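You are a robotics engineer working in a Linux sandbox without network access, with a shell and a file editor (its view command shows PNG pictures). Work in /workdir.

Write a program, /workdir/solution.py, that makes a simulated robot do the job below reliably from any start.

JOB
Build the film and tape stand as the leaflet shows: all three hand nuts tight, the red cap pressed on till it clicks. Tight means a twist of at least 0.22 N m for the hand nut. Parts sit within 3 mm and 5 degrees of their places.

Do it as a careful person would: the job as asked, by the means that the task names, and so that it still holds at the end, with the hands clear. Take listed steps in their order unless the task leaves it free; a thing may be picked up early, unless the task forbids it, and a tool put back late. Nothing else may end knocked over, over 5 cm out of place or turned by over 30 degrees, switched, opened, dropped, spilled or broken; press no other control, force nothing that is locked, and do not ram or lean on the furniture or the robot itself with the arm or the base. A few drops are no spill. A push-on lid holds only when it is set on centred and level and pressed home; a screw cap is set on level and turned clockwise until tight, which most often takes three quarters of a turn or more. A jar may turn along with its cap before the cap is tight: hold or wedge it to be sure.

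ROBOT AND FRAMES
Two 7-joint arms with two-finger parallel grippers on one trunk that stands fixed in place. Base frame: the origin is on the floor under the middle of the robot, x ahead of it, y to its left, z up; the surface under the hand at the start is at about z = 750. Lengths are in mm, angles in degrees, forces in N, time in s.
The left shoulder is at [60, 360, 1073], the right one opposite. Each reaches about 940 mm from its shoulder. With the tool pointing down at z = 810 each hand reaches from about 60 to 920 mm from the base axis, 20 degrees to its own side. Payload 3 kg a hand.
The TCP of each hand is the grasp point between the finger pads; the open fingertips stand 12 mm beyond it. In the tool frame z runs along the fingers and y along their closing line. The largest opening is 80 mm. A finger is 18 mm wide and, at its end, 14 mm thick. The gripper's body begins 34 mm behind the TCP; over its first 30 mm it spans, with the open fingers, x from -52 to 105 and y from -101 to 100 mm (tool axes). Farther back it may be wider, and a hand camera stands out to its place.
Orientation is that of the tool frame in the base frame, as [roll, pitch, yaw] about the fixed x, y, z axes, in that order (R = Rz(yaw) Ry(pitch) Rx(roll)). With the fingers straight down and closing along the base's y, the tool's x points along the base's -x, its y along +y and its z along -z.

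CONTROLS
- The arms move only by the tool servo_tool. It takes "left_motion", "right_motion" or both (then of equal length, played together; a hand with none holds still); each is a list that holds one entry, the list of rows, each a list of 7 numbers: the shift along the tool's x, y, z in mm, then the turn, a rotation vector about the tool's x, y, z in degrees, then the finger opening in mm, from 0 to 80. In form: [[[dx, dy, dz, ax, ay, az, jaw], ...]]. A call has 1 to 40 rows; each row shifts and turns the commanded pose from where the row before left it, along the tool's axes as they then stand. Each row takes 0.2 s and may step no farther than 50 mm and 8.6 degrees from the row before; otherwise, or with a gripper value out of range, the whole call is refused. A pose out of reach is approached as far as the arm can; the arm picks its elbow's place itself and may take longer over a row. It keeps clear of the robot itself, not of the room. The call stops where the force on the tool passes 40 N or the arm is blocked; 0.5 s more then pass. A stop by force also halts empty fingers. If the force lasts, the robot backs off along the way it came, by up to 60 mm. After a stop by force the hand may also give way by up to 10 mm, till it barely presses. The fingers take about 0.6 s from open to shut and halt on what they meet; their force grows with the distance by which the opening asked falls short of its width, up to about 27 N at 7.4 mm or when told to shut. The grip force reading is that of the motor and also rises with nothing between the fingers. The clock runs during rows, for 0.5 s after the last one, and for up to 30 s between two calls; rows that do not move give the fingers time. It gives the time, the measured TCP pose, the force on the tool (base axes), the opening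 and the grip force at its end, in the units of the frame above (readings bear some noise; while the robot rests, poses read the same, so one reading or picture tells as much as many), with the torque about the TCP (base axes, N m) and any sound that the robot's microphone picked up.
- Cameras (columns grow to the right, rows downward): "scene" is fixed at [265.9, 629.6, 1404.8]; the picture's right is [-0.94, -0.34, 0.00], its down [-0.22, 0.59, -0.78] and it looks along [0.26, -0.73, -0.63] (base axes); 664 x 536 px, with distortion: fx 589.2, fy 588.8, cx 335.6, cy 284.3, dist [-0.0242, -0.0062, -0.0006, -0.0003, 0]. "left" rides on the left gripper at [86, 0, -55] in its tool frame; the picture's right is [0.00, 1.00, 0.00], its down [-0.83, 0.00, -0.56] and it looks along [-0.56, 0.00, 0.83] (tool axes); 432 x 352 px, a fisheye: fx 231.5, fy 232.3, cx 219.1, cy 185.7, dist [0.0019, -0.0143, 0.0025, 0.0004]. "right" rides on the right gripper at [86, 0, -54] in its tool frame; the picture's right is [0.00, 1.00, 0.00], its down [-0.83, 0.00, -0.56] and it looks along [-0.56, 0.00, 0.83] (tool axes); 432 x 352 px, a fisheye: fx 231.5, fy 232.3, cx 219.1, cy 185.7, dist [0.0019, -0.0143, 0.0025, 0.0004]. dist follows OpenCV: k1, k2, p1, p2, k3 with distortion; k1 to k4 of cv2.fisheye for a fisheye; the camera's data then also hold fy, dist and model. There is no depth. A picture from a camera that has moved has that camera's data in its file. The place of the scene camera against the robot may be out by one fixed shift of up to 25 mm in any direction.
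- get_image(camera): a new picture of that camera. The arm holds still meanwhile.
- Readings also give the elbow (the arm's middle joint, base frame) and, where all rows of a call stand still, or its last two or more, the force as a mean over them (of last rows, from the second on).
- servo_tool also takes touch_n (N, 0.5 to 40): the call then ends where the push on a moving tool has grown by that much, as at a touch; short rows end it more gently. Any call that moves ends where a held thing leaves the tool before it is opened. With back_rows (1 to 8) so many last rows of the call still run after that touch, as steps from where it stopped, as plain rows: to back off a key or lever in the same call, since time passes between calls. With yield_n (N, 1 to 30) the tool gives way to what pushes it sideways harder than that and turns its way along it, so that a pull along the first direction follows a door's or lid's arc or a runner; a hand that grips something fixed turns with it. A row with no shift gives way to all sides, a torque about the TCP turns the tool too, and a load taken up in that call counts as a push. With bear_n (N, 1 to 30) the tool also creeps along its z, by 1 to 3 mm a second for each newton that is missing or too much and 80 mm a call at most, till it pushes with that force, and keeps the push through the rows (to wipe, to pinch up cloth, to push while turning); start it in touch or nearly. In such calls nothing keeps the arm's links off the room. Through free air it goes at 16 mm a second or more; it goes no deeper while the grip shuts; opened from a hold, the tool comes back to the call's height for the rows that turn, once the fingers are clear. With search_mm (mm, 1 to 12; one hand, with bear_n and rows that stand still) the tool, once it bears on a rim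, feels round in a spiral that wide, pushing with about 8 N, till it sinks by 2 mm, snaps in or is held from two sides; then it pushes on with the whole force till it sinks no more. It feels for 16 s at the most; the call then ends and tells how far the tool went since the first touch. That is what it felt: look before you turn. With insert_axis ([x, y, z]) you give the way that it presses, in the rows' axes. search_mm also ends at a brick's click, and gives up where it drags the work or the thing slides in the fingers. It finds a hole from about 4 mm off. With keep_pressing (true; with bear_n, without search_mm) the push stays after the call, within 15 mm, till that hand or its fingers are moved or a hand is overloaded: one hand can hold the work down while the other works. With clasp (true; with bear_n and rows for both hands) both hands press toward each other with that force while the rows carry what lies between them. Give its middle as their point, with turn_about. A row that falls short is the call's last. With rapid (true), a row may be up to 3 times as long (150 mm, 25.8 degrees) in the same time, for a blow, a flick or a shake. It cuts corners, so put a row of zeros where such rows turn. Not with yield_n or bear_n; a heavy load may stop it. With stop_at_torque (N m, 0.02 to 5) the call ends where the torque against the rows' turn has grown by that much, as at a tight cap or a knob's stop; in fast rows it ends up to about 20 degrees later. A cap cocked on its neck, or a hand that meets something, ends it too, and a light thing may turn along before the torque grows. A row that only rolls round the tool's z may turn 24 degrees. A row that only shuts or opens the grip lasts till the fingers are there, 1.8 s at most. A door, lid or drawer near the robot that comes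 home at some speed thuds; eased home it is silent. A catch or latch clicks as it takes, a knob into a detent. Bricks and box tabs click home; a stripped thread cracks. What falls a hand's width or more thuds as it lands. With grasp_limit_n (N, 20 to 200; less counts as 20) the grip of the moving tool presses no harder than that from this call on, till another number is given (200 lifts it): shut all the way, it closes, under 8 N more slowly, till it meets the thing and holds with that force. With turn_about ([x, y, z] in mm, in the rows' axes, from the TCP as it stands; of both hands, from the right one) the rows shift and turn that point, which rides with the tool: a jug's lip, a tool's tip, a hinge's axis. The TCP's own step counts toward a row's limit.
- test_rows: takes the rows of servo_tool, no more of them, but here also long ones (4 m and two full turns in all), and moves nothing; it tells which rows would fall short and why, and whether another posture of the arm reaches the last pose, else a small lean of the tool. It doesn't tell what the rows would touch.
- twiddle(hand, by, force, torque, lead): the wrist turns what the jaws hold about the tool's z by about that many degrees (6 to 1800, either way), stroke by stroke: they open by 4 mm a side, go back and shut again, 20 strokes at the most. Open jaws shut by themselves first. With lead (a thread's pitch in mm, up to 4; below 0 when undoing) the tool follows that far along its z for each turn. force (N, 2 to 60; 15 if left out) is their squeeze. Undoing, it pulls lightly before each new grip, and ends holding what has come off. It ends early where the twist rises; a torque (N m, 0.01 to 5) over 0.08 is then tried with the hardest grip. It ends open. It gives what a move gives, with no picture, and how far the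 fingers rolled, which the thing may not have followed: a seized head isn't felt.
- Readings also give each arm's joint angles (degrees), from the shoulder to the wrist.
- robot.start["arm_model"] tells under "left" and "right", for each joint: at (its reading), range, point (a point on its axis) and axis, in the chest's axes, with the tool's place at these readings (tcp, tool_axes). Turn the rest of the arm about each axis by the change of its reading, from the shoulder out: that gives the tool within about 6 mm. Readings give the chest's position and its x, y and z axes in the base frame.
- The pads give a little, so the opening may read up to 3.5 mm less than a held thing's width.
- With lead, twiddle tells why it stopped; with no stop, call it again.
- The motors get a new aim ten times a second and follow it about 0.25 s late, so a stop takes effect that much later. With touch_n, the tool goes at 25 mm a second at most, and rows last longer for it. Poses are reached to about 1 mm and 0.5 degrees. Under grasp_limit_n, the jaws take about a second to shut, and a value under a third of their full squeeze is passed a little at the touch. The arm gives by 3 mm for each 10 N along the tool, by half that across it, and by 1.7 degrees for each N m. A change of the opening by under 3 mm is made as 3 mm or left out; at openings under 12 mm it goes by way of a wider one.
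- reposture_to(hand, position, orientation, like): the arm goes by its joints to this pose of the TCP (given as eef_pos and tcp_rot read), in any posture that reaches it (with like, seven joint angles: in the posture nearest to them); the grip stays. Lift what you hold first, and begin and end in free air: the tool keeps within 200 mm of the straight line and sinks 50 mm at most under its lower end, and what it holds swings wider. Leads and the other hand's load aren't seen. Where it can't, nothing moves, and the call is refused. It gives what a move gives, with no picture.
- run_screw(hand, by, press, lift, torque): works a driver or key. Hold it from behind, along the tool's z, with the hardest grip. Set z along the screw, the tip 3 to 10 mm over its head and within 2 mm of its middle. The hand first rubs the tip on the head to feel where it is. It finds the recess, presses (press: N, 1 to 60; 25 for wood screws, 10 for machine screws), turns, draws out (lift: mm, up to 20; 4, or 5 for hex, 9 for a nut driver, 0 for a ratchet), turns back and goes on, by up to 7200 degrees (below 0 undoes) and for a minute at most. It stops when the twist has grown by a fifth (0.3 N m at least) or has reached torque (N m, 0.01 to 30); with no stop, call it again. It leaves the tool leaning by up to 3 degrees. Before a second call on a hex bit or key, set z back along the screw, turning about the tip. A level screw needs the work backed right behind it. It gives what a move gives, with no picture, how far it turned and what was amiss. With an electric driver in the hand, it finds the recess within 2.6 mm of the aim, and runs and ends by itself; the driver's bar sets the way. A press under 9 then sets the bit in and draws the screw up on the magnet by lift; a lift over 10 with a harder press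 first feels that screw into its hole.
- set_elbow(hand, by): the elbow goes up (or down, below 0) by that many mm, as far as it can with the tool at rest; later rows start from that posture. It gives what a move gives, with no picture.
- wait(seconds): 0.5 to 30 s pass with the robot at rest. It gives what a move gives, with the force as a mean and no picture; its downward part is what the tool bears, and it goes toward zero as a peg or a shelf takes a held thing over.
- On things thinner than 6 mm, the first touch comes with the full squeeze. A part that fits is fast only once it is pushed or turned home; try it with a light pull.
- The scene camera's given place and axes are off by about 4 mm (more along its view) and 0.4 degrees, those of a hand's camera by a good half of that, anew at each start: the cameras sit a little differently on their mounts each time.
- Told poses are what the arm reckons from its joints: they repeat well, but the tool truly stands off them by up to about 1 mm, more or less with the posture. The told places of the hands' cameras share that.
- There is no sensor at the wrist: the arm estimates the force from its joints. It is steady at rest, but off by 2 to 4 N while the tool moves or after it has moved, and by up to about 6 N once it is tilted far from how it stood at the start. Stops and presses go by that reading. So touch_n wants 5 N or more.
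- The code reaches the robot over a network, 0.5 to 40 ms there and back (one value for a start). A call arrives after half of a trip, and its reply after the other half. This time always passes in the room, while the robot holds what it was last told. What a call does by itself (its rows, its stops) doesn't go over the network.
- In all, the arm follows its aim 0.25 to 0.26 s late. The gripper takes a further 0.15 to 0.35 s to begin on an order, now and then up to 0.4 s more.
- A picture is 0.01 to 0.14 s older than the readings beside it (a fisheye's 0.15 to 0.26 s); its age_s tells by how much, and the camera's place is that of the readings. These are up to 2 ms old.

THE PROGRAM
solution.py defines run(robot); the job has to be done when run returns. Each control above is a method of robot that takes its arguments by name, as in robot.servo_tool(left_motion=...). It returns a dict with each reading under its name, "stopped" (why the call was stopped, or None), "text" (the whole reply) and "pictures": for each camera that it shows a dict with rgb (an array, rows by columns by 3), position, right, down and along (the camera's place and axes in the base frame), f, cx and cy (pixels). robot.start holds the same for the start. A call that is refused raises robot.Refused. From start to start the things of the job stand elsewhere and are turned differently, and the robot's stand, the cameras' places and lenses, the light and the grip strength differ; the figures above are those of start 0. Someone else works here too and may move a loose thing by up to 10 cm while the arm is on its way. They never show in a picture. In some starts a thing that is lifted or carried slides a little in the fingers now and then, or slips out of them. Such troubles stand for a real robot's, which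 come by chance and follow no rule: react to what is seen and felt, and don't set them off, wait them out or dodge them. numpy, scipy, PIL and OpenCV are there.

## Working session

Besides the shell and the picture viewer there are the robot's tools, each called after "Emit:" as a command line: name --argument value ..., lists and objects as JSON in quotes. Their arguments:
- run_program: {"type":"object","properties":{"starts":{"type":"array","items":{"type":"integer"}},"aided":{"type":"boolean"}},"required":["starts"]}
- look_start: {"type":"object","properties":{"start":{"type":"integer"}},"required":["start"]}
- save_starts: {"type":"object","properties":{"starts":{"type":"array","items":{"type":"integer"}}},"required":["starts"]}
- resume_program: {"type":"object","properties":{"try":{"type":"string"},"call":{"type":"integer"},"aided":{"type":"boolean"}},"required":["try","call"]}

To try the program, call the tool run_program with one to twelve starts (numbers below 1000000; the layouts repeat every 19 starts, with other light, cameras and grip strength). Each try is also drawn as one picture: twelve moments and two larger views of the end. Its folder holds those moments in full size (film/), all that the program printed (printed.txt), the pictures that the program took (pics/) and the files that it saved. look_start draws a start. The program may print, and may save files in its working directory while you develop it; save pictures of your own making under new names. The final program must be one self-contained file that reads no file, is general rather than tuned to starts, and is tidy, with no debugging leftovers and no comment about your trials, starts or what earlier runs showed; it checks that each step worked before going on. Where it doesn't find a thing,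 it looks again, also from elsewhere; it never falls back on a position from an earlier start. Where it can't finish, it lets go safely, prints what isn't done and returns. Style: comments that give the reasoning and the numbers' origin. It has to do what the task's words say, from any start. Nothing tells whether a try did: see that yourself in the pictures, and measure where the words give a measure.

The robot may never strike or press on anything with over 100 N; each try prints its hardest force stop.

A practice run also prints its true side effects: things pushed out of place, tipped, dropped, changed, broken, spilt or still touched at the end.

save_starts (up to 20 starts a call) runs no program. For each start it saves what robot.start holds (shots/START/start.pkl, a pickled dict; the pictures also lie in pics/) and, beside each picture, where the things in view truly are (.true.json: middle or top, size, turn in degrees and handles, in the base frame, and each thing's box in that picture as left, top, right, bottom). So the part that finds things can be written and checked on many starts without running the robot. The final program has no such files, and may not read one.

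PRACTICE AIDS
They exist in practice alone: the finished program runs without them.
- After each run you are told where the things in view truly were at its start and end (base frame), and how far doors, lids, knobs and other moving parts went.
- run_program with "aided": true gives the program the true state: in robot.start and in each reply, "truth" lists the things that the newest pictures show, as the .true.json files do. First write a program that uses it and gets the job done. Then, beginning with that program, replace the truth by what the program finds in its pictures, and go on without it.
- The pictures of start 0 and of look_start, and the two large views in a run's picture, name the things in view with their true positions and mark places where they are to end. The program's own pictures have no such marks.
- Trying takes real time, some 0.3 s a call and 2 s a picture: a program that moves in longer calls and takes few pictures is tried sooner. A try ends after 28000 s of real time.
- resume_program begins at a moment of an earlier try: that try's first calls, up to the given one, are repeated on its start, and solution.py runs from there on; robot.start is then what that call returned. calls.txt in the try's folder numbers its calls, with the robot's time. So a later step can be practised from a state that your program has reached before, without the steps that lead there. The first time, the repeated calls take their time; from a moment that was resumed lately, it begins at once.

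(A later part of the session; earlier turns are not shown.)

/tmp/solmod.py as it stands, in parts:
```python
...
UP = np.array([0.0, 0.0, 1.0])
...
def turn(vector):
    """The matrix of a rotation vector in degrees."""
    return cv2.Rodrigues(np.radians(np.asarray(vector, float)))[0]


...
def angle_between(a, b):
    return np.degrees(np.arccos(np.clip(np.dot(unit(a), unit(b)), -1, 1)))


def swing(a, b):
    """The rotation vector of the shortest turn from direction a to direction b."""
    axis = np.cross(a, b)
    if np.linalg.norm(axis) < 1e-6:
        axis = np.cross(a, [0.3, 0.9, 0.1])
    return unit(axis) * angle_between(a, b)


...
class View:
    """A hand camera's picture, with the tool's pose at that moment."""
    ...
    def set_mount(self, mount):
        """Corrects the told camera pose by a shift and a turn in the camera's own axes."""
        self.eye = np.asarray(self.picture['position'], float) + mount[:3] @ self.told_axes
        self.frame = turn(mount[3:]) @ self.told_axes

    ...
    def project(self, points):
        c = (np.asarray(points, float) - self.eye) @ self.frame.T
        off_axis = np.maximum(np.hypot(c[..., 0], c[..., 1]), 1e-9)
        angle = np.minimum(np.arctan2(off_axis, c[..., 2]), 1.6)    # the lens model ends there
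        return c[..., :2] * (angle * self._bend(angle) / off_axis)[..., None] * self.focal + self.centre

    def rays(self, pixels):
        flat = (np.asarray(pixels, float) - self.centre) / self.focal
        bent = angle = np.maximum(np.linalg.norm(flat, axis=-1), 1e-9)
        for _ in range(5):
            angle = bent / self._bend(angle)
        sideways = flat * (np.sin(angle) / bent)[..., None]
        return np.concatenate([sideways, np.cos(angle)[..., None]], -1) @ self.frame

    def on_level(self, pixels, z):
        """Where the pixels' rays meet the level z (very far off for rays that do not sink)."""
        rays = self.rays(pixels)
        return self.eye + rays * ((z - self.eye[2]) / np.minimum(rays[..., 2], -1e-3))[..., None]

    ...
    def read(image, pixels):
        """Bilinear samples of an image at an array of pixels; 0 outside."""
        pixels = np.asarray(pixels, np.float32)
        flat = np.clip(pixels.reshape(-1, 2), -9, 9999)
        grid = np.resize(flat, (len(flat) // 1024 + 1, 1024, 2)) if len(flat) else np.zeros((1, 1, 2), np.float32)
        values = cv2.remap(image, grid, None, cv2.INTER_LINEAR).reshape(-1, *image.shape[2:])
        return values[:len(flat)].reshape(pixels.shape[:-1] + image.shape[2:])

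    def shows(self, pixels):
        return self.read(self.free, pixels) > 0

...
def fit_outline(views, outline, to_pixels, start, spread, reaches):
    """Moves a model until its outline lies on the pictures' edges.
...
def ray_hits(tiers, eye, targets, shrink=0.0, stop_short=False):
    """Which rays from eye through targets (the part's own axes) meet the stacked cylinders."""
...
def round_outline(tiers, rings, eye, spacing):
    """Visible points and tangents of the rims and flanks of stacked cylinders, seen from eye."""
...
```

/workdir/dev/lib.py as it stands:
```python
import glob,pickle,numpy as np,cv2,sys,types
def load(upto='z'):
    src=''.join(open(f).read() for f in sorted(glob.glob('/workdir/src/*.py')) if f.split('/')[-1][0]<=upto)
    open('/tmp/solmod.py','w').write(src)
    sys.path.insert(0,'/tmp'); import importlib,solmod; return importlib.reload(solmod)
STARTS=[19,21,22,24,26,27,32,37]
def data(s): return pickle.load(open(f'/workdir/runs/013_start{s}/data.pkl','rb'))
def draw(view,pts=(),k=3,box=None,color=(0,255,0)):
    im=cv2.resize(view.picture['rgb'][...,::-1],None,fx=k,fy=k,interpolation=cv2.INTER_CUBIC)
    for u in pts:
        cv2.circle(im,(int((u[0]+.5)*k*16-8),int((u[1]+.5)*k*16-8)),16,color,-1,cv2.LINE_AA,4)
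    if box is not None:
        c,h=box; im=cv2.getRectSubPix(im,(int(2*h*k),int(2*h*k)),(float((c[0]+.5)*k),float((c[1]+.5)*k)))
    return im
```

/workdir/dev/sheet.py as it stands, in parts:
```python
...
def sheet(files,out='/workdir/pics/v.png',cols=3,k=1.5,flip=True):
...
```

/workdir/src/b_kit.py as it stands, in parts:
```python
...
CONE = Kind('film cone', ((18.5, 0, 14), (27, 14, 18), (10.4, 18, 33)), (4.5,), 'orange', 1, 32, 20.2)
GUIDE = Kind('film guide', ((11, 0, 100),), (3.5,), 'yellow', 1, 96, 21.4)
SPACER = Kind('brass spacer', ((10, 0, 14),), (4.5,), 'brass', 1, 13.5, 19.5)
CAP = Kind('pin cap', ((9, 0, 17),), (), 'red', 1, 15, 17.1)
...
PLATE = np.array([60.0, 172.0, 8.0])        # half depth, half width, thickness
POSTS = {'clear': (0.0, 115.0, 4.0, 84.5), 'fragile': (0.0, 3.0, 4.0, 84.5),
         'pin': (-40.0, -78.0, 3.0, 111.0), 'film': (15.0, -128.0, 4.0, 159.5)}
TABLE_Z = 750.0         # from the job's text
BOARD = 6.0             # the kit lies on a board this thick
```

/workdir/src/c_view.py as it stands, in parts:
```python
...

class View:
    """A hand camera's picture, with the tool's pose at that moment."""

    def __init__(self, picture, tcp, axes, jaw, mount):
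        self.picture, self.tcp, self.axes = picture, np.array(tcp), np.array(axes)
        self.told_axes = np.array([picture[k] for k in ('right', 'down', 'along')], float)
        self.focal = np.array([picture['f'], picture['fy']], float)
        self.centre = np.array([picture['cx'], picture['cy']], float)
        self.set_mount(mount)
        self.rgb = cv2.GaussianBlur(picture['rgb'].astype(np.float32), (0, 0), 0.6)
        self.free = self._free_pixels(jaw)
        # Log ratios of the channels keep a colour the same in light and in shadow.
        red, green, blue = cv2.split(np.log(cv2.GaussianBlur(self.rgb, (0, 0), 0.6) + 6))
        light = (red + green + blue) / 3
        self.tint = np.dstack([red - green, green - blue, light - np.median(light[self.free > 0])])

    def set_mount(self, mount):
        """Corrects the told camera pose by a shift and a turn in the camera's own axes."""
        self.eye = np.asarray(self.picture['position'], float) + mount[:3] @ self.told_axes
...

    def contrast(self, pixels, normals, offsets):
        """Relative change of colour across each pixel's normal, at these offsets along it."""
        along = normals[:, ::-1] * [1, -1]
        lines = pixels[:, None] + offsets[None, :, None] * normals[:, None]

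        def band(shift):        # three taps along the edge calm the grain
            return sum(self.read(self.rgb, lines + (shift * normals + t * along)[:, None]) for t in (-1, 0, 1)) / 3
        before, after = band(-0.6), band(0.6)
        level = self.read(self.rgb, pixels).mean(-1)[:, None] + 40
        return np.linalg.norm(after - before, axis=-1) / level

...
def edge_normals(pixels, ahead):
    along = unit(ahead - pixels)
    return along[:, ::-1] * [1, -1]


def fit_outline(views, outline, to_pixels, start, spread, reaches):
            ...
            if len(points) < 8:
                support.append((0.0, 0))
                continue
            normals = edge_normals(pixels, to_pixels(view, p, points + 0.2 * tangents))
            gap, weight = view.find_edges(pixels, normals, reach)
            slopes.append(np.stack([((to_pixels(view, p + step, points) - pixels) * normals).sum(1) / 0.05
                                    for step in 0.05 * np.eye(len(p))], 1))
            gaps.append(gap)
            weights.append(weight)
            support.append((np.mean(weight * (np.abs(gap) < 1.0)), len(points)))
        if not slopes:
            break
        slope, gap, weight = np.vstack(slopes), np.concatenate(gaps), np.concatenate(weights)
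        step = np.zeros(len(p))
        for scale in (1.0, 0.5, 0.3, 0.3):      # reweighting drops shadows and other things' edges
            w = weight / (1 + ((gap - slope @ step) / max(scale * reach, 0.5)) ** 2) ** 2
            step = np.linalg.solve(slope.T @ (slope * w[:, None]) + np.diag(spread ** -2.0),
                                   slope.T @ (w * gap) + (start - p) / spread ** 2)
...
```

View /workdir/pics/v.png

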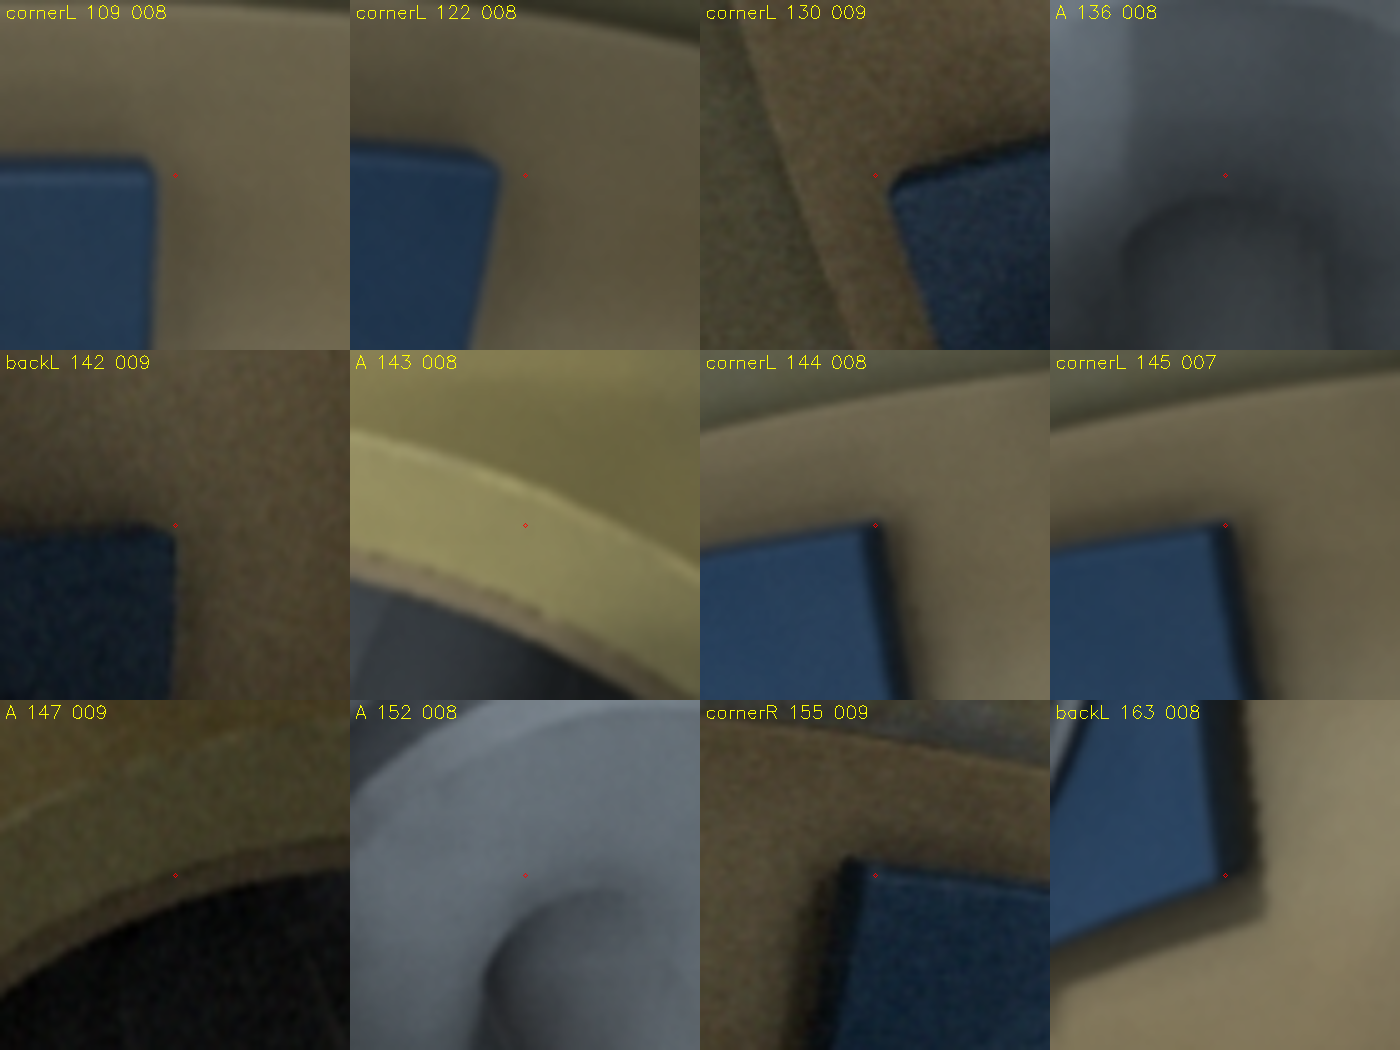

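```bash
cd /workdir; export OMP_NUM_THREADS=1 OPENBLAS_NUM_THREADS=1; sed -i 's/^PLATE = .*/PLATE = np.array([60.0, 172.0, 10.0])       # half depth, half width, thickness/' src/b_kit.py
cat > src/d_base.py <<'E'
# ---------------------------------------------------------------------------------------------
# The base, and the hand cameras' calibration on it
# ---------------------------------------------------------------------------------------------

PLATE_Z = TABLE_Z + BOARD + PLATE[2]
# The job's text: a hand camera sits about 2 mm (more along its view) and 0.25 degrees off.
MOUNT_SPREAD = (2.0, 2.0, 3.0, 0.3, 0.3, 0.3)


def on_base(base, points):
    """Points given in the plate's axes, in the robot's frame; base is (x, y, z, yaw)."""
    return base[:3] + np.asarray(points, float) @ turn([0, 0, base[3]]).T


def rough_base(views):
    """The base's pose from the blue area in these views, or None if no view holds all of it."""
    for view in views:
        red_green, green_blue = view.tint[..., 0], view.tint[..., 1]
        blue = (red_green < -0.12) & (green_blue < -0.12) & (red_green + green_blue < -0.4) & (view.free > 0)
        blue = cv2.morphologyEx(blue.astype(np.uint8), cv2.MORPH_OPEN, np.ones((3, 3), np.uint8))
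        blue = cv2.morphologyEx(blue, cv2.MORPH_CLOSE, np.ones((5, 5), np.uint8))    # across the posts
        for contour in cv2.findContours(blue, cv2.RETR_EXTERNAL, cv2.CHAIN_APPROX_NONE)[0]:
            rim = view.on_level(contour[:, 0], PLATE_Z)[:, :2].astype(np.float32)
            middle, size, angle = cv2.minAreaRect(rim)
            if np.abs(np.sort(size) - 2 * PLATE[:2]).max() < 18:
                yaw = angle if size[0] < size[1] else angle + 90
                return np.array([*middle, PLATE_Z, (yaw + 90) % 180 - 90])
    return None


def base_outline(eye, posts):
    """Visible edges of the plate (bevelled by about 1 mm) and of these posts, in its axes."""
    points, tangents = [], []
    for across, side in itertools.product((0, 1), (1, -1)):
        along = np.eye(3)[1 - across]
        line = np.arange(3 - PLATE[1 - across], PLATE[1 - across] - 3, 5.0)[:, None] * along
        line[:, across] = side * PLATE[across]
        for z in (-1.0, 2 - PLATE[2]) if side * eye[across] > PLATE[across] else (-1.0,):
            points.append(line + z * UP)
            tangents.append(np.tile(along, (len(line), 1)))
    for x, y, radius, height in posts:
        rim, tangent = round_outline(((radius, 0, height),), (), eye - [x, y, 0], 6.0)
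        points.append(rim + [x, y, 0])
        tangents.append(tangent)
    return np.vstack(points), np.vstack(tangents)


def calibrate(views, base):
    """Fits the base's pose and the camera's mount together to one hand's views of the bare base.

    The views differ in yaw and pitch, which tells the camera's shift from the base's.
    """
    def outline(view, p):
        view.set_mount(p[4:])
        return base_outline((view.eye - p[:3]) @ turn([0, 0, p[3]]), POSTS.values())

    def to_pixels(view, p, points):
        view.set_mount(p[4:])
        return view.project(on_base(p, points))

    p, support = fit_outline(views, outline, to_pixels, [*base, *np.zeros(6)],
                             (15, 15, 0.7, 5, *MOUNT_SPREAD), (9, 6, 4, 3, 2, 2, 1.5, 1.5))
    for view in views:
        view.set_mount(p[4:])
    return p[:4], p[4:], np.mean([share for share, _ in support])


def wood_tint(views, base):
    """The board's colour just behind the plate: the reference against a camera's colour cast."""
    strip = on_base(base, [(x, y, -PLATE[2]) for x in range(75, 111, 7) for y in range(-170, 171, 5)])
    seen = [view.read(view.tint, view.project(strip))[view.shows(view.project(strip))] for view in views]
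    return np.median(np.vstack(seen), 0) * [1, 1, 0]


E
cat >> dev/lib.py <<'E'
def prepared(S,s,cache={}):
    D=data(s);out={}
    for side in('left','right'):
        vs=[v for v in D['views'] if v['side']==side]
        for v in vs: v['V']=S.View(v['pic'],v['pos'],v['R'],v['jaw'],np.zeros(6))
        cal=[v['V'] for v in vs if v['tag']=='cal']
        b0=S.rough_base(cal);b,m,q=S.calibrate(cal,b0);w=S.wood_tint(cal,b)
        for v in vs: v['V'].set_mount(m);v['V'].tint-=w.astype('f4')
        out[side]=dict(b0=b0,b=b,m=m,q=q,w=w,nb=sum(S.rough_base([c]) is not None for c in cal))
    D['cal']=out;return D
E
cat > /tmp/t4.py <<'E'
import sys;sys.path.insert(0,'dev')
from lib import *;from sheet import sheet
S=load()
np.set_printoptions(precision=2,suppress=True,linewidth=200)
K={k.name:k for k in S.KINDS}
acc={k:[] for k in K};bg=[]
for s in STARTS:
    D=prepared(S,s)
    for side,c in D['cal'].items(): print(s,side[0],c['nb'],c['b0']-c['b'],c['b']-[*D['b'][:2],766,0],c['m'],round(c['q'],2),c['w'])
    for v in D['views']:
        V=v['V']
        if v['tag']=='cal':continue
        uv=np.stack(np.meshgrid(np.arange(432),np.arange(352)),-1)[::2,::2].reshape(-1,2);uv=uv[V.shows(uv)];r=V.rays(uv)
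        anyhit=np.zeros(len(uv),bool)
        for t in D['truth']:
            k=K[t['name']];f=np.array([*t['centre'][:2],t['centre'][2]-k.height/2])
            anyhit|=S.ray_hits(k.tiers,V.eye-f,V.eye-f+r,-5)
            if np.linalg.norm(V.eye-f)>380:continue
            h=S.ray_hits(k.tiers,V.eye-f,V.eye-f+r,1.4)
            if h.sum()>8: acc[k.name].append(V.read(V.tint,uv[h])[np.random.randint(h.sum(),size=60)])
        X=V.on_level(uv,756)-D['b'];m=~anyhit&(abs(X[:,1])<480)&(X[:,0]>-150)&(X[:,0]<225)&~((abs(X[:,0])<75)&(abs(X[:,1])<185))
        bg.append(V.read(V.tint,uv[m])[np.random.randint(m.sum(),size=150)])
import matplotlib;matplotlib.use('Agg');import matplotlib.pyplot as plt
bg=np.vstack(bg)
fig,ax=plt.subplots(4,6,figsize=(18,11))
for i,(n,a) in enumerate(acc.items()):
    a=np.vstack(a)
    A=ax[i//3,2*(i%3)];A.plot(bg[:,0],bg[:,1],',',c='k',alpha=.2);A.plot(a[:,0],a[:,1],'.',ms=1,c='r');A.set_title(n);A.set_xlim(-1.1,1.6);A.set_ylim(-.7,1.6);A.grid()
    A=ax[i//3,2*(i%3)+1];A.plot(bg[:,1],bg[:,2],',',c='k',alpha=.2);A.plot(a[:,1],a[:,2],'.',ms=1,c='r');A.set_xlim(-.7,1.6);A.set_ylim(-2,1);A.grid()
plt.tight_layout();plt.savefig('pics/v.png',dpi=90)
E
python3 /tmp/t4.py
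```

```text
19 l 4 [-3.11 -2.73  0.74 -0.39] [ 0.27 -1.29 -0.74  0.18] [ 0.21 -0.71 -4.98  0.2  -0.43  0.38] 0.89 [0.15 0.28 0.  ]
19 r 3 [-4.29 -1.88 -0.24 -0.04] [-0.8  -0.39  0.24 -0.49] [ 0.59 -0.89 -1.52  0.4  -0.12  0.02] 0.88 [0.13 0.26 0.  ]
21 l 4 [-3.97 -1.27 -0.52 -0.27] [-0.59 -0.86  0.52  0.32] [-0.5   0.35  0.3   0.31 -0.28  0.15] 0.89 [0.18 0.36 0.  ]
21 r 3 [-1.52 -0.2  -0.05  0.24] [ 1.59 -0.85  0.05 -0.23] [ 1.18 -1.18  3.72  0.08  0.12 -0.22] 0.87 [0.15 0.34 0.  ]
22 l 2 [-5.16 -2.17  0.16 -0.38] [ 0.02 -1.74 -0.16  0.14] [ 0.74  0.42  0.22  0.33 -0.27  0.39] 0.9 [ 0.13  0.28 -0.  ]
22 r 2 [-4.2   0.63  0.37  0.15] [-1.82 -0.74 -0.37 -0.  ] [-0.92 -0.17 -2.77  0.27  0.02 -0.12] 0.89 [0.1  0.23 0.  ]
24 l 4 [-2.87 -0.51  0.81 -0.24] [-0.33  0.37 -0.81  0.16] [-0.   -1.81 -3.76  0.27 -0.17  0.28] 0.89 [0.17 0.33 0.  ]
24 r 3 [-5.35 -0.53 -0.46  0.08] [ 1.12 -1.69  0.46  0.07] [0.82 1.59 5.5  0.2  0.03 0.06] 0.87 [0.17 0.33 0.  ]
26 l 5 [-4.35 -3.08  0.09 -0.57] [-0.24 -1.54 -0.09  0.26] [ 0.59  0.48  1.17  0.17 -0.44  0.61] 0.86 [0.17 0.35 0.  ]
26 r 2 [-2.27 -2.51  0.05  0.33] [ 0.04 -1.1  -0.05 -0.72] [ 2.06 -1.    0.32  0.23 -0.01 -0.37] 0.87 [0.14 0.33 0.  ]
27 l 4 [-4.43  1.41 -0.22  0.03] [-0.65 -1.57  0.22  0.05] [-0.91  0.18 -0.13  0.25  0.04  0.13] 0.88 [0.15 0.3  0.  ]
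27 r 3 [-5.95  0.08  0.04  0.25] [ 0.76 -0.4  -0.04 -0.42] [ 0.68  0.62 -5.74  0.46  0.07 -0.2 ] 0.85 [0.14 0.31 0.  ]
32 l 3 [-3.35  4.64  0.35  0.08] [ 0.54 -0.89 -0.35  0.03] [-3.    1.29  2.   -0.1   0.14  0.05] 0.87 [ 0.13  0.3  -0.  ]
32 r 3 [-1.43  0.15  0.93  0.3 ] [-1.11 -2.25 -0.93 -0.48] [ 1.27 -2.16 -1.19  0.19  0.18 -0.19] 0.87 [ 0.17  0.34 -0.  ]
37 l 4 [-1.13 -3.1   0.46 -0.17] [ 0.23 -1.46 -0.46  0.22] [ 0.56 -2.09  2.2   0.13 -0.43  0.24] 0.88 [0.13 0.27 0.  ]
37 r 2 [-4.86 -3.64 -1.26  0.79] [-0.85 -1.79  1.26 -0.34] [ 2.91 -0.32  2.99  0.53 -0.04 -0.58] 0.78 [0.11 0.28 0.  ]Traceback (most recent call last):
  File "/tmp/t4.py", line 23, in <module>
    import matplotlib;matplotlib.use('Agg');import matplotlib.pyplot as plt
    ^^^^^^^^^^^^^^^^^
ModuleNotFoundError: No module named 'matplotlib'
```

```bash
cd /workdir; export OMP_NUM_THREADS=1 OPENBLAS_NUM_THREADS=1; python3 - <<'E'
s=open('/tmp/t4.py').read()
s=s[:s.index('import matplotlib')]+'''
bg=np.vstack(bg)
def plot(P,Q,xr,yr,title):
    im=np.full((260,260,3),255,'u1')
    f=lambda X:np.clip(np.c_[(X[:,0]-xr[0])/(xr[1]-xr[0])*259,259-(X[:,1]-yr[0])/(yr[1]-yr[0])*259],0,259).astype(int)
    for g in np.arange(-2,2.1,.5):
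        u=f(np.array([[g,g]]))[0];c=(150,200,150) if g==0 else (230,230,230)
        cv2.line(im,(u[0],0),(u[0],260),c);cv2.line(im,(0,u[1]),(260,u[1]),c)
    u=f(P);im[u[:,1],u[:,0]]=120;u=f(Q);im[u[:,1],u[:,0]]=(0,0,255)
    cv2.putText(im,title,(4,14),0,.45,(200,0,0));im[0]=0;im[:,0]=0;return im
ims=[]
for n,a in acc.items():
    a=np.vstack(a)
    ims+=[plot(bg[:,:2],a[:,:2],(-1.2,1.6),(-.8,1.7),n+' a,b'),plot(bg[:,1:],a[:,1:],(-.8,1.7),(-2,1),'b,l')]
    print(n,[np.percentile(a[:,i],[5,50,95]) for i in range(3)])
print('bg',[np.percentile(bg[:,i],[5,50,95]) for i in range(3)])
sheet(ims,cols=6,k=1,flip=False)
'''
s=s.replace("    for side,c in D['cal']","    if 0:\n      for side,c in D['cal']")
open('/tmp/t4.py','w').write(s)
E
python3 /tmp/t4.py
```

```text
tape hub [array([-0.18, -0.16, -0.12]), array([-0.33, -0.31, -0.26]), array([-0.69, -0.1 ,  0.2 ])]
red tape roll [array([0.  , 0.26, 1.01]), array([-0.21,  0.01,  0.12]), array([-1.17, -0.52, -0.07])]
clear tape roll [array([-0.05,  0.01,  0.07]), array([-0.02,  0.08,  0.21]), array([-1.17, -0.37,  0.23])]
cover disc [array([-0.16, -0.14, -0.13]), array([-0.28, -0.27, -0.25]), array([0.1 , 0.41, 0.62])]
brake pad [array([-0.7 , -0.57,  0.01]), array([-0.05,  0.07,  0.28]), array([-0.98, -0.45, -0.15])]
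film seat [array([-0.18, -0.16,  0.03]), array([-0.33, -0.31,  0.18]), array([-0.58, -0.03,  0.29])]
black film roll [array([-0.14, -0.02,  0.07]), array([-0.29, -0.04,  0.06]), array([-1.68, -0.87, -0.21])]
film cone [array([0.42, 0.54, 0.69]), array([0.16, 0.45, 0.76]), array([-0.96, -0.28,  0.06])]
film guide [array([0.05, 0.11, 0.14]), array([0.45, 1.03, 1.34]), array([-0.73, -0.37,  0.03])]
brass spacer [array([0.06, 0.12, 0.26]), array([0.32, 0.65, 1.19]), array([-1.44, -0.54,  0.02])]
pin cap [array([0.43, 0.79, 0.97]), array([-0.24, -0.12,  0.12]), array([-1.08, -0.45, -0.03])]
hand nut [array([-0.17, -0.14,  0.01]), array([-0.34, -0.31, -0.03]), array([-1.42, -0.86, -0.46])]
bg [array([-0.07, -0.01,  0.02]), array([-0.04, -0.01,  0.03]), array([-0.22,  0.09,  0.35])]
```

View /workdir/pics/v.png

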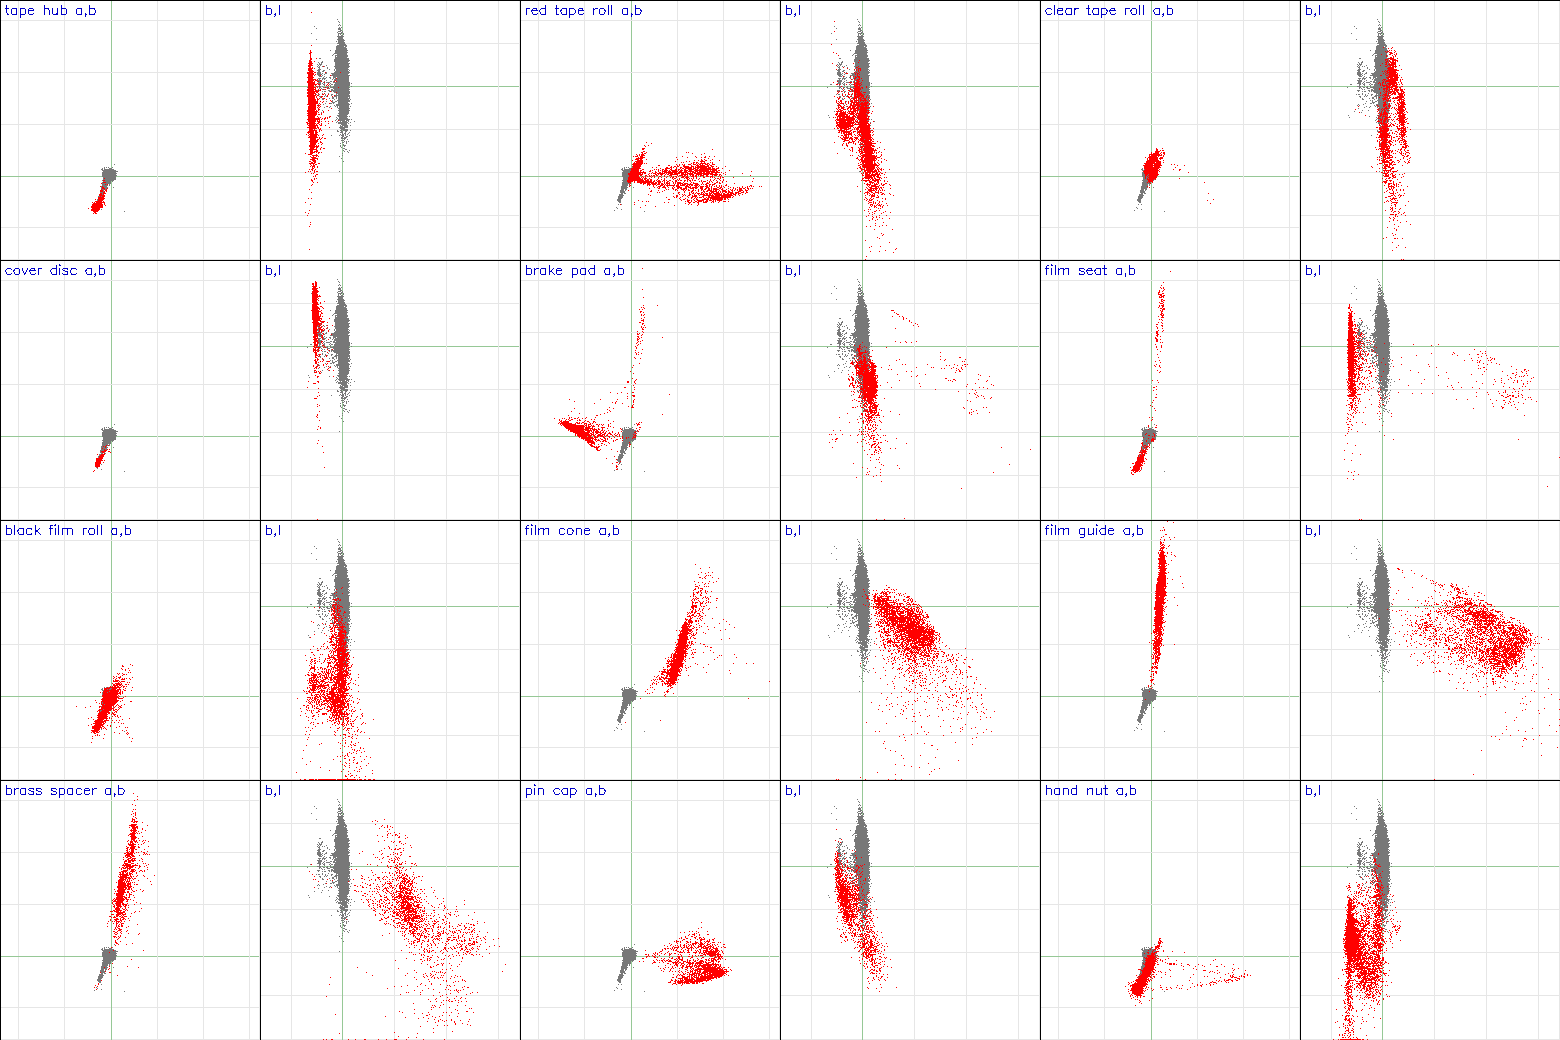

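```bash
cd /workdir; export OMP_NUM_THREADS=1 OPENBLAS_NUM_THREADS=1; python3 - <<'E'
p='src/c_view.py';s=open(p).read()
s=s.replace("def __init__(self, picture, tcp, axes, jaw, mount):","def __init__(self, picture, tcp, axes, jaw, mount, wood):")
s=s.replace('''        self.tint = np.dstack([red - green, green - blue, light - np.median(light[self.free > 0])])
''','''        self.tint = np.dstack([red - green, green - blue, light - np.median(light[self.free > 0])])
        self.wood = wood
        self._maps = {}
''')
s=s.replace('''    def contrast(self, pixels''','''    def colour(self, name):
        """How far each pixel is of this colour, from 0 to 1."""
        if name not in self._maps:
            self._maps[name] = COLOURS[name](*cv2.split(self.tint - np.float32(self.wood))).astype(np.float32)
        return self._maps[name]

    def edge_strength(self, pixels, normals):
        """A blurred measure, from 0 to 1, of the edges that run across these normals."""
        if 'edges' not in self._maps:
            level = 8 * (self.rgb.mean(-1, keepdims=True) + 40)
            du, dv = (cv2.Sobel(self.rgb, -1, *order) / level for order in ((1, 0), (0, 1)))
            products = np.dstack([(du * du).sum(-1), (du * dv).sum(-1), (dv * dv).sum(-1)])
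            self._maps['edges'] = cv2.GaussianBlur(products, (0, 0), 0.8)
        uu, uv, vv = np.moveaxis(self.read(self._maps['edges'], pixels), -1, 0)
        u, v = normals[:, 0], normals[:, 1]
        across = uu * u * u + 2 * uv * u * v + vv * v * v
        strength = np.sqrt(np.maximum(2 * across - uu - vv, 0))
        return strength / (strength + 0.06)

    def contrast(self, pixels''')
s=s.replace('''class View:
''','''def ramp(value, zero, one):
    return np.clip((value - zero) / (one - zero), 0, 1)


def colourless(a, b):
    return ramp(b, -0.08, -0.2) * ramp(a, -0.34, -0.25) * ramp(a, 0.05, -0.04)


# a = log(red / green) and b = log(green / blue), both less the wood's, and the log brightness.
# Each ramp spans the gap that was measured between that colour and its neighbours.
COLOURS = {
    'wood': lambda a, b, light: ramp(np.hypot(a + 0.02, b), 0.16, 0.09),
    'grey': lambda a, b, light: colourless(a, b) * ramp(light, -1.1, -0.7),
    'white': lambda a, b, light: colourless(a, b) * ramp(light, -0.5, -0.05),
    'black': lambda a, b, light: ramp(light + np.clip(b, -0.3, 0), -0.35, -0.75) * ramp(abs(a), 0.32, 0.22)
    * ramp(b, 0.3, 0.15),
    'red': lambda a, b, light: ramp(a, 0.15, 0.45) * ramp(b - 0.27 * a, 0.04, -0.04) * ramp(b, -0.42, -0.32),
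    'orange': lambda a, b, light: ramp(a - 0.3 * b, 0.12, 0.28) * ramp(b - 0.27 * a, -0.08, 0.02),
    'yellow': lambda a, b, light: ramp(b, 0.15, 0.45) * ramp(a - 0.3 * b, 0.15, 0.05),
    'green': lambda a, b, light: ramp(a, -0.15, -0.38) * ramp(b, -0.22, -0.12),
    'tan': lambda a, b, light: ramp(b, 0.02, 0.1) * ramp(abs(a), 0.25, 0.15) * ramp(b, 0.45, 0.35),
}


class View:
''')
s=s.replace('''            weights.append(weight)
''','''            weights.append(weight * min(1, 60 / len(points)))   # errors along an edge go together
''')
open(p,'w').write(s)
p='src/b_kit.py';s=open(p).read();s=s.replace("'brass', 1,","'yellow', 1,");open(p,'w').write(s)
p='dev/lib.py';s=open(p).read()
s=s.replace("v['jaw'],np.zeros(6))","v['jaw'],np.zeros(6),np.zeros(3))").replace("v['V'].tint-=w.astype('f4')","v['V'].wood=w");open(p,'w').write(s)
E
cat > src/e_parts.py <<'E'
# ---------------------------------------------------------------------------------------------
# Finding and measuring parts
# ---------------------------------------------------------------------------------------------

@dataclass(eq=False)
class Part:
    kind: Kind
    middle: np.ndarray
    axis: np.ndarray = field(default_factory=UP.copy)
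    rating: float = 0.0

    @property
    def frame(self):
        return turn(swing(UP, self.axis))

    @property
    def foot(self):
        return self.middle - self.axis * self.kind.height / 2

    @property
    def tilt(self):
        return angle_between(self.axis, UP)


def part_outline(view, kind, middle, frame):
    """Visible points and tangents in the part's own axes, about 2.5 pixels apart."""
    eye = (view.eye - middle) @ frame + UP * kind.height / 2
    points, tangents = round_outline(kind.tiers, kind.rings, eye, 2.5 * np.linalg.norm(eye) / view.focal[0])
    return points - UP * kind.height / 2, tangents


def fit_part(views, part, spread, reaches=(3, 2, 1.5), frame=None):
    """The part's pose refined; spread is the prior on its shift along and tilt about the frame's axes."""
    frame = part.frame if frame is None else frame

    def pose(p):
        return part.middle + frame @ p[:3], frame @ turn([p[3], p[4], 0])

    def to_pixels(view, p, points):
        middle, axes = pose(p)
        return view.project(middle + points @ axes.T)

    p, _ = fit_outline(views, lambda view, p: part_outline(view, part.kind, *pose(p)), to_pixels,
                       np.zeros(5), spread, reaches)
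    middle, axes = pose(p)
    return Part(part.kind, middle, axes[:, 2])


def match(view, part, shifts=((0, 0),)):
    """How well the part, moved by each of these pixel shifts, explains the picture.

    Returns the strength of the edges along its outline, the step of its colour across its
    silhouette, and the share of the outline that is in view.
    """
    kind, frame = part.kind, part.frame
    points, tangents = part_outline(view, kind, part.middle, frame)
    pixels = view.project(part.middle + points @ frame.T)
    normals = edge_normals(pixels, view.project(part.middle + (points + 0.2 * tangents) @ frame.T))
    eye = (view.eye - part.foot) @ frame
    inward = sum(side * ray_hits(kind.tiers, eye, eye + view.rays(pixels + 1.5 * side * normals) @ frame)
                 for side in (1, -1))
    moved = pixels + np.asarray(shifts, float)[:, None]
    shown = view.shows(moved)
    edges = (view.edge_strength(moved, normals) * shown).sum(1) / np.maximum(shown.sum(1), 0.4 * len(points))
    rim = inward != 0
    step, colour = 2.0 * (inward[:, None] * normals)[rim], view.colour(kind.colour)
    rise = (view.read(colour, moved[:, rim] + step) - view.read(colour, moved[:, rim] - step)) * shown[:, rim]
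    return edges, rise.sum(1) / np.maximum(shown[:, rim].sum(1), 0.4 * rim.sum() + 1), shown.mean(1)


def slide(view, part, reach):
    """The part moved level, by up to about reach mm, to where it matches the picture best."""
    while True:
        pixel = view.project(part.middle)
        span = reach * view.focal[0] / np.linalg.norm(part.middle - view.eye)
        step = max(1.0, span / 9)
        line = np.arange(-np.ceil(span / step), np.ceil(span / step) + 1) * step
        shifts = np.array(list(itertools.product(line, line)))
        edges, rise, _ = match(view, part, shifts)
        part = Part(part.kind, view.on_level(pixel + shifts[np.argmax(edges + 0.5 * rise)], part.middle[2]), part.axis)
        if step < 1.5:
            return part
        reach /= 3


def standing(kind, place):
    """A part upright at this place, its foot midway between the table and the board."""
    return Part(kind, np.array([place[0], place[1], TABLE_Z + BOARD / 2 + kind.height / 2]))


def guesses(view, kind):
    """Rough places for parts of this kind, from patches of their colour."""
    # The clear roll has nearly the wood's colour; it is found by its dark inside.
    colour = view.colour('black' if kind.colour == 'tan' else kind.colour)
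    patches = cv2.morphologyEx(((colour > 0.5) & (view.free > 0)).astype(np.uint8), cv2.MORPH_OPEN,
                               np.ones((2, 2), np.uint8))
    count, _, stats, centres = cv2.connectedComponentsWithStats(patches)
    for area, centre in zip(stats[1:count, cv2.CC_STAT_AREA], centres[1:count]):
        part = standing(kind, view.on_level(centre, TABLE_Z + BOARD / 2 + kind.height / 2))
        if np.linalg.norm(part.middle - view.eye) < 520:
            rim = view.project(part.middle + part_outline(view, kind, part.middle, np.eye(3))[0])
            expected = cv2.contourArea(cv2.convexHull(rim.astype(np.float32)))
            if (0.05 if kind.height > 40 else 0.2) * expected < area < 3.5 * expected:
                yield part


E
cat > /tmp/t5.py <<'E'
import sys,time;sys.path.insert(0,'dev')
from lib import *;from sheet import sheet
S=load()
np.set_printoptions(precision=2,suppress=True,linewidth=200)
rows=[];miss={}
t0=time.time();n=0
for s in STARTS:
    D=prepared(S,s)
    for vi,v in enumerate(D['views']):
        V=v['V']
        if v['tag']=='cal':continue
        n+=1
        for k in S.KINDS:
            T=[t for t in D['truth'] if t['name']==k.name];hit=[False]*len(T)
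            for g in S.guesses(V,k):
                q=S.slide(V,g,0.6*k.radius+0.2*k.height+4)
                q=S.fit_part([V],q,(5,5,2,4,4),(3,2,1.5))
                e,r,f=[x[0] for x in S.match(V,q)]
                d=[np.linalg.norm((q.middle-t['centre'])[:2]) for t in T];j=int(np.argmin(d))
                rel=q.middle-D['b']
                ok=d[j]<7
                if ok:hit[j]=True
                rows.append((k.name,ok,e,r,f,d[j],s,vi,rel[0],rel[1],np.linalg.norm(q.middle-V.eye)))
            for t,h in zip(T,hit):
                P=S.Part(k,np.array(t['centre']));f=S.match(V,P)[2][0];dist=np.linalg.norm(P.middle-V.eye)
                if f>.8 and dist<400: miss.setdefault(k.name,[]).append((h,s,vi,int(dist)))
print((time.time()-t0)/n,'s/view')
pickle.dump(rows,open('/tmp/rows.pkl','wb'))
for k in S.KINDS:
    R=[r for r in rows if r[0]==k.name and r[4]>.5 and r[10]<420 and not(r[8]>235 and abs(r[9])<260)]
    good=np.array([r[2:6] for r in R if r[1]]);bad=np.array([r[2:6] for r in R if not r[1]]).reshape(-1,4)
    print(k.name,len(good),'e',np.percentile(good[:,0],[0,5,50]),'r',np.percentile(good[:,1],[0,5,50]),'sum',np.percentile(good[:,0]+.5*good[:,1],[0,5,50]),'err',np.percentile(good[:,3],[50,95]))
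    B=sorted([r for r in R if not r[1]],key=lambda r:-(r[2]+.5*r[3]))
    print('    bad',len(B),[(round(float(r[2]),2),round(float(r[3]),2),int(r[5]),r[6],r[7]) for r in B[:4]])
    print('    missed',[m[1:] for m in miss[k.name] if not m[0]][:8],len(miss[k.name]))
E
python3 /tmp/t5.py
```

```text
0.7903858656735764 s/view
tape hub 81 e [0.48 0.51 0.57] r [0.7  0.84 0.96] sum [0.93 0.96 1.04] err [0.86 2.31]
    bad 608 [(0.49, 0.99, 686, 26, 24), (0.47, 0.99, 608, 22, 24), (0.47, 0.99, 621, 19, 24), (0.47, 0.99, 679, 21, 22)]
    missed [] 71
red tape roll 89 e [0.67 0.69 0.73] r [0.58 0.79 0.89] sum [1.   1.11 1.17] err [1.69 4.86]
    bad 0 []
    missed [] 84
clear tape roll 73 e [0.54 0.6  0.67] r [0.49 0.53 0.64] sum [0.81 0.91 0.99] err [1.19 2.93]
    bad 616 [(0.75, -0.0, 157, 27, 13), (0.75, -0.0, 159, 27, 12), (0.76, -0.02, 162, 19, 11), (0.76, -0.02, 163, 19, 12)]
    missed [(37, 13, 328)] 49
cover disc 101 e [0.54 0.65 0.71] r [0.78 0.88 0.98] sum [0.93 1.11 1.19] err [1.86 3.52]
    bad 184 [(0.6, 0.95, 499, 19, 11), (0.54, 0.96, 499, 19, 7), (0.58, 0.88, 544, 26, 11), (0.52, 0.99, 484, 37, 8)]
    missed [] 73
brake pad 71 e [0.32 0.45 0.69] r [0.32 0.53 0.97] sum [0.48 0.72 1.17] err [2.57 5.34]
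    bad 4 [(0.56, 0.64, 9, 37, 16), (0.52, 0.57, 7, 21, 26), (0.51, 0.45, 7, 19, 35), (0.42, 0.31, 15, 21, 31)]
    missed [(19, 35, 382), (21, 28, 271), (21, 31, 328), (27, 30, 343)] 67
film seat 86 e [0.27 0.39 0.58] r [0.4  0.53 0.97] sum [0.47 0.66 1.06] err [1.7  4.33]
    bad 571 [(0.64, 0.59, 478, 37, 17), (0.54, 0.57, 772, 32, 13), (0.52, 0.57, 243, 19, 37), (0.53, 0.51, 718, 26, 12)]
    missed [(24, 28, 262), (26, 28, 275)] 85
black film roll 125 e [0.33 0.54 0.73] r [0.11 0.35 0.54] sum [0.39 0.76 0.98] err [2.36 5.87]
    bad 780 [(0.64, 0.66, 8, 37, 26), (0.56, 0.63, 673, 27, 13), (0.54, 0.52, 641, 32, 13), (0.58, 0.41, 11, 19, 37)]
    missed [(37, 26, 343)] 56
film cone 94 e [0.62 0.64 0.68] r [0.62 0.81 0.95] sum [0.93 1.08 1.15] err [2.4  4.17]
    bad 1 [(0.71, 0.79, 7, 19, 32)]
    missed [(19, 32, 293)] 94
film guide 93 e [0.54 0.61 0.67] r [0.83 0.89 0.98] sum [0.98 1.09 1.16] err [3.1 5.4]
    bad 89 [(0.62, 0.89, 10, 24, 35), (0.67, 0.77, 11, 37, 36), (0.7, 0.69, 7, 37, 34), (0.54, 0.37, 308, 37, 15)]
    missed [(24, 35, 197), (37, 34, 320)] 91
brass spacer 92 e [0.59 0.67 0.72] r [0.5  0.86 0.98] sum [0.84 1.14 1.21] err [2.77 5.05]
    bad 10 [(0.72, 0.96, 7, 19, 36), (0.44, 0.75, 291, 19, 27), (0.45, 0.73, 134, 24, 32), (0.42, 0.74, 260, 26, 28)]
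    missed [(19, 36, 391)] 87
pin cap 88 e [0.53 0.69 0.74] r [0.42 0.76 0.91] sum [0.74 1.09 1.19] err [1.79 3.75]
    bad 1 [(0.37, 0.54, 187, 19, 31)]
    missed [] 81
hand nut 243 e [0.37 0.7  0.76] r [0.24 0.61 0.82] sum [0.49 0.98 1.18] err [2.15 4.2 ]
    bad 604 [(0.7, 0.96, 9, 26, 9), (0.64, 0.79, 7, 27, 30), (0.5, 0.61, 393, 26, 26), (0.58, 0.42, 119, 19, 35)]
    missed [(24, 12, 298), (32, 12, 287)] 222
```

```bash
cd /workdir; export OMP_NUM_THREADS=1 OPENBLAS_NUM_THREADS=1; cat > /tmp/t6.py <<'E'
import sys,time;sys.path.insert(0,'dev')
from lib import *;from sheet import sheet
S=load()
np.set_printoptions(precision=2,suppress=True,linewidth=200)
ims={};errs={}
for s in STARTS:
    D=prepared(S,s)
    for t in D['truth']:
        k=[k for k in S.KINDS if k.name==t['name']][0]
        P=S.Part(k,np.array(t['centre']))
        for side in('left','right'):
            Vs=[v['V'] for v in D['views'] if v['side']==side and S.match(v['V'],P)[2][0]>.7 and np.linalg.norm(v['V'].eye-P.middle)<340]
            Vs.sort(key=lambda V:np.linalg.norm(V.eye-P.middle))
            if len(Vs)<3:continue
            q=S.fit_part(Vs[:4],P,(5,5,4,6,6),(5,4,3,2,1.5,1.5))
            errs.setdefault(k.name,[]).append([*(q.middle-P.middle),q.tilt-t['tilt'],t['tilt']])
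            V=Vs[0];d=np.linalg.norm(V.eye-P.middle)
            if s in(21,24,19) and d<ims.get(k.name,(1e9,))[0]:
                pts=V.project(q.middle+S.part_outline(V,k,q.middle,q.frame)[0]@q.frame.T)
                h=np.ptp(pts,axis=0).max()/2+6;kk=190/h
                ims[k.name]=(d,draw(V,pts,kk,((pts.max(0)+pts.min(0))/2,h)))
for n,e in errs.items():
    e=np.array(e);f=e[:,4]==0
    print(f'{n:16s}',f.sum(),e[f,:4].mean(0),e[f,:4].std(0),'tilted',e[~f,3:].round(1).tolist())
sheet([i for d,i in ims.values()],cols=4,k=1,flip=False)
E
python3 /tmp/t6.py
```

```text
tape hub         12 [ 0.23 -0.22 -0.1   0.33] [0.33 0.37 0.55 0.2 ] tilted [[-0.3, 6.0], [-0.8, 5.0], [-0.8, 8.0], [0.4, 5.0]]
clear tape roll  6 [-0.03  0.04 -0.18  0.43] [0.44 0.79 0.45 0.19] tilted [[-0.0, 6.0], [0.8, 6.0]]
cover disc       14 [-0.66  0.15 -0.01  0.56] [1.23 1.04 1.09 0.29] tilted []
red tape roll    8 [ 0.1  -0.06 -0.32  0.38] [0.29 0.71 0.25 0.13] tilted []
brake pad        5 [-0.51 -0.07 -0.07  1.84] [1.08 1.03 0.48 0.49] tilted [[-9.1, 14.0]]
film seat        7 [-0.23 -0.1  -0.32  1.18] [1.32 0.9  0.78 0.89] tilted [[-4.9, 8.0]]
black film roll  6 [ 0.03 -0.37 -0.84  0.46] [1.3  0.69 0.34 0.1 ] tilted [[-9.8, 12.0], [-6.0, 10.0]]
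film cone        10 [-0.08 -0.02  0.8   0.59] [1.18 1.05 0.65 0.51] tilted []
brass spacer     12 [ 0.09 -0.69 -0.4   2.11] [0.88 0.82 1.15 0.61] tilted []
film guide       8 [-0.38  0.3   0.26  0.44] [1.33 0.9  0.59 0.19] tilted []
pin cap          11 [ 0.11 -0.45 -1.25  2.69] [0.78 0.76 1.23 1.84] tilted []
hand nut         28 [ 0.14 -0.35  0.06  3.69] [0.62 0.81 0.9  1.43] tilted []
```

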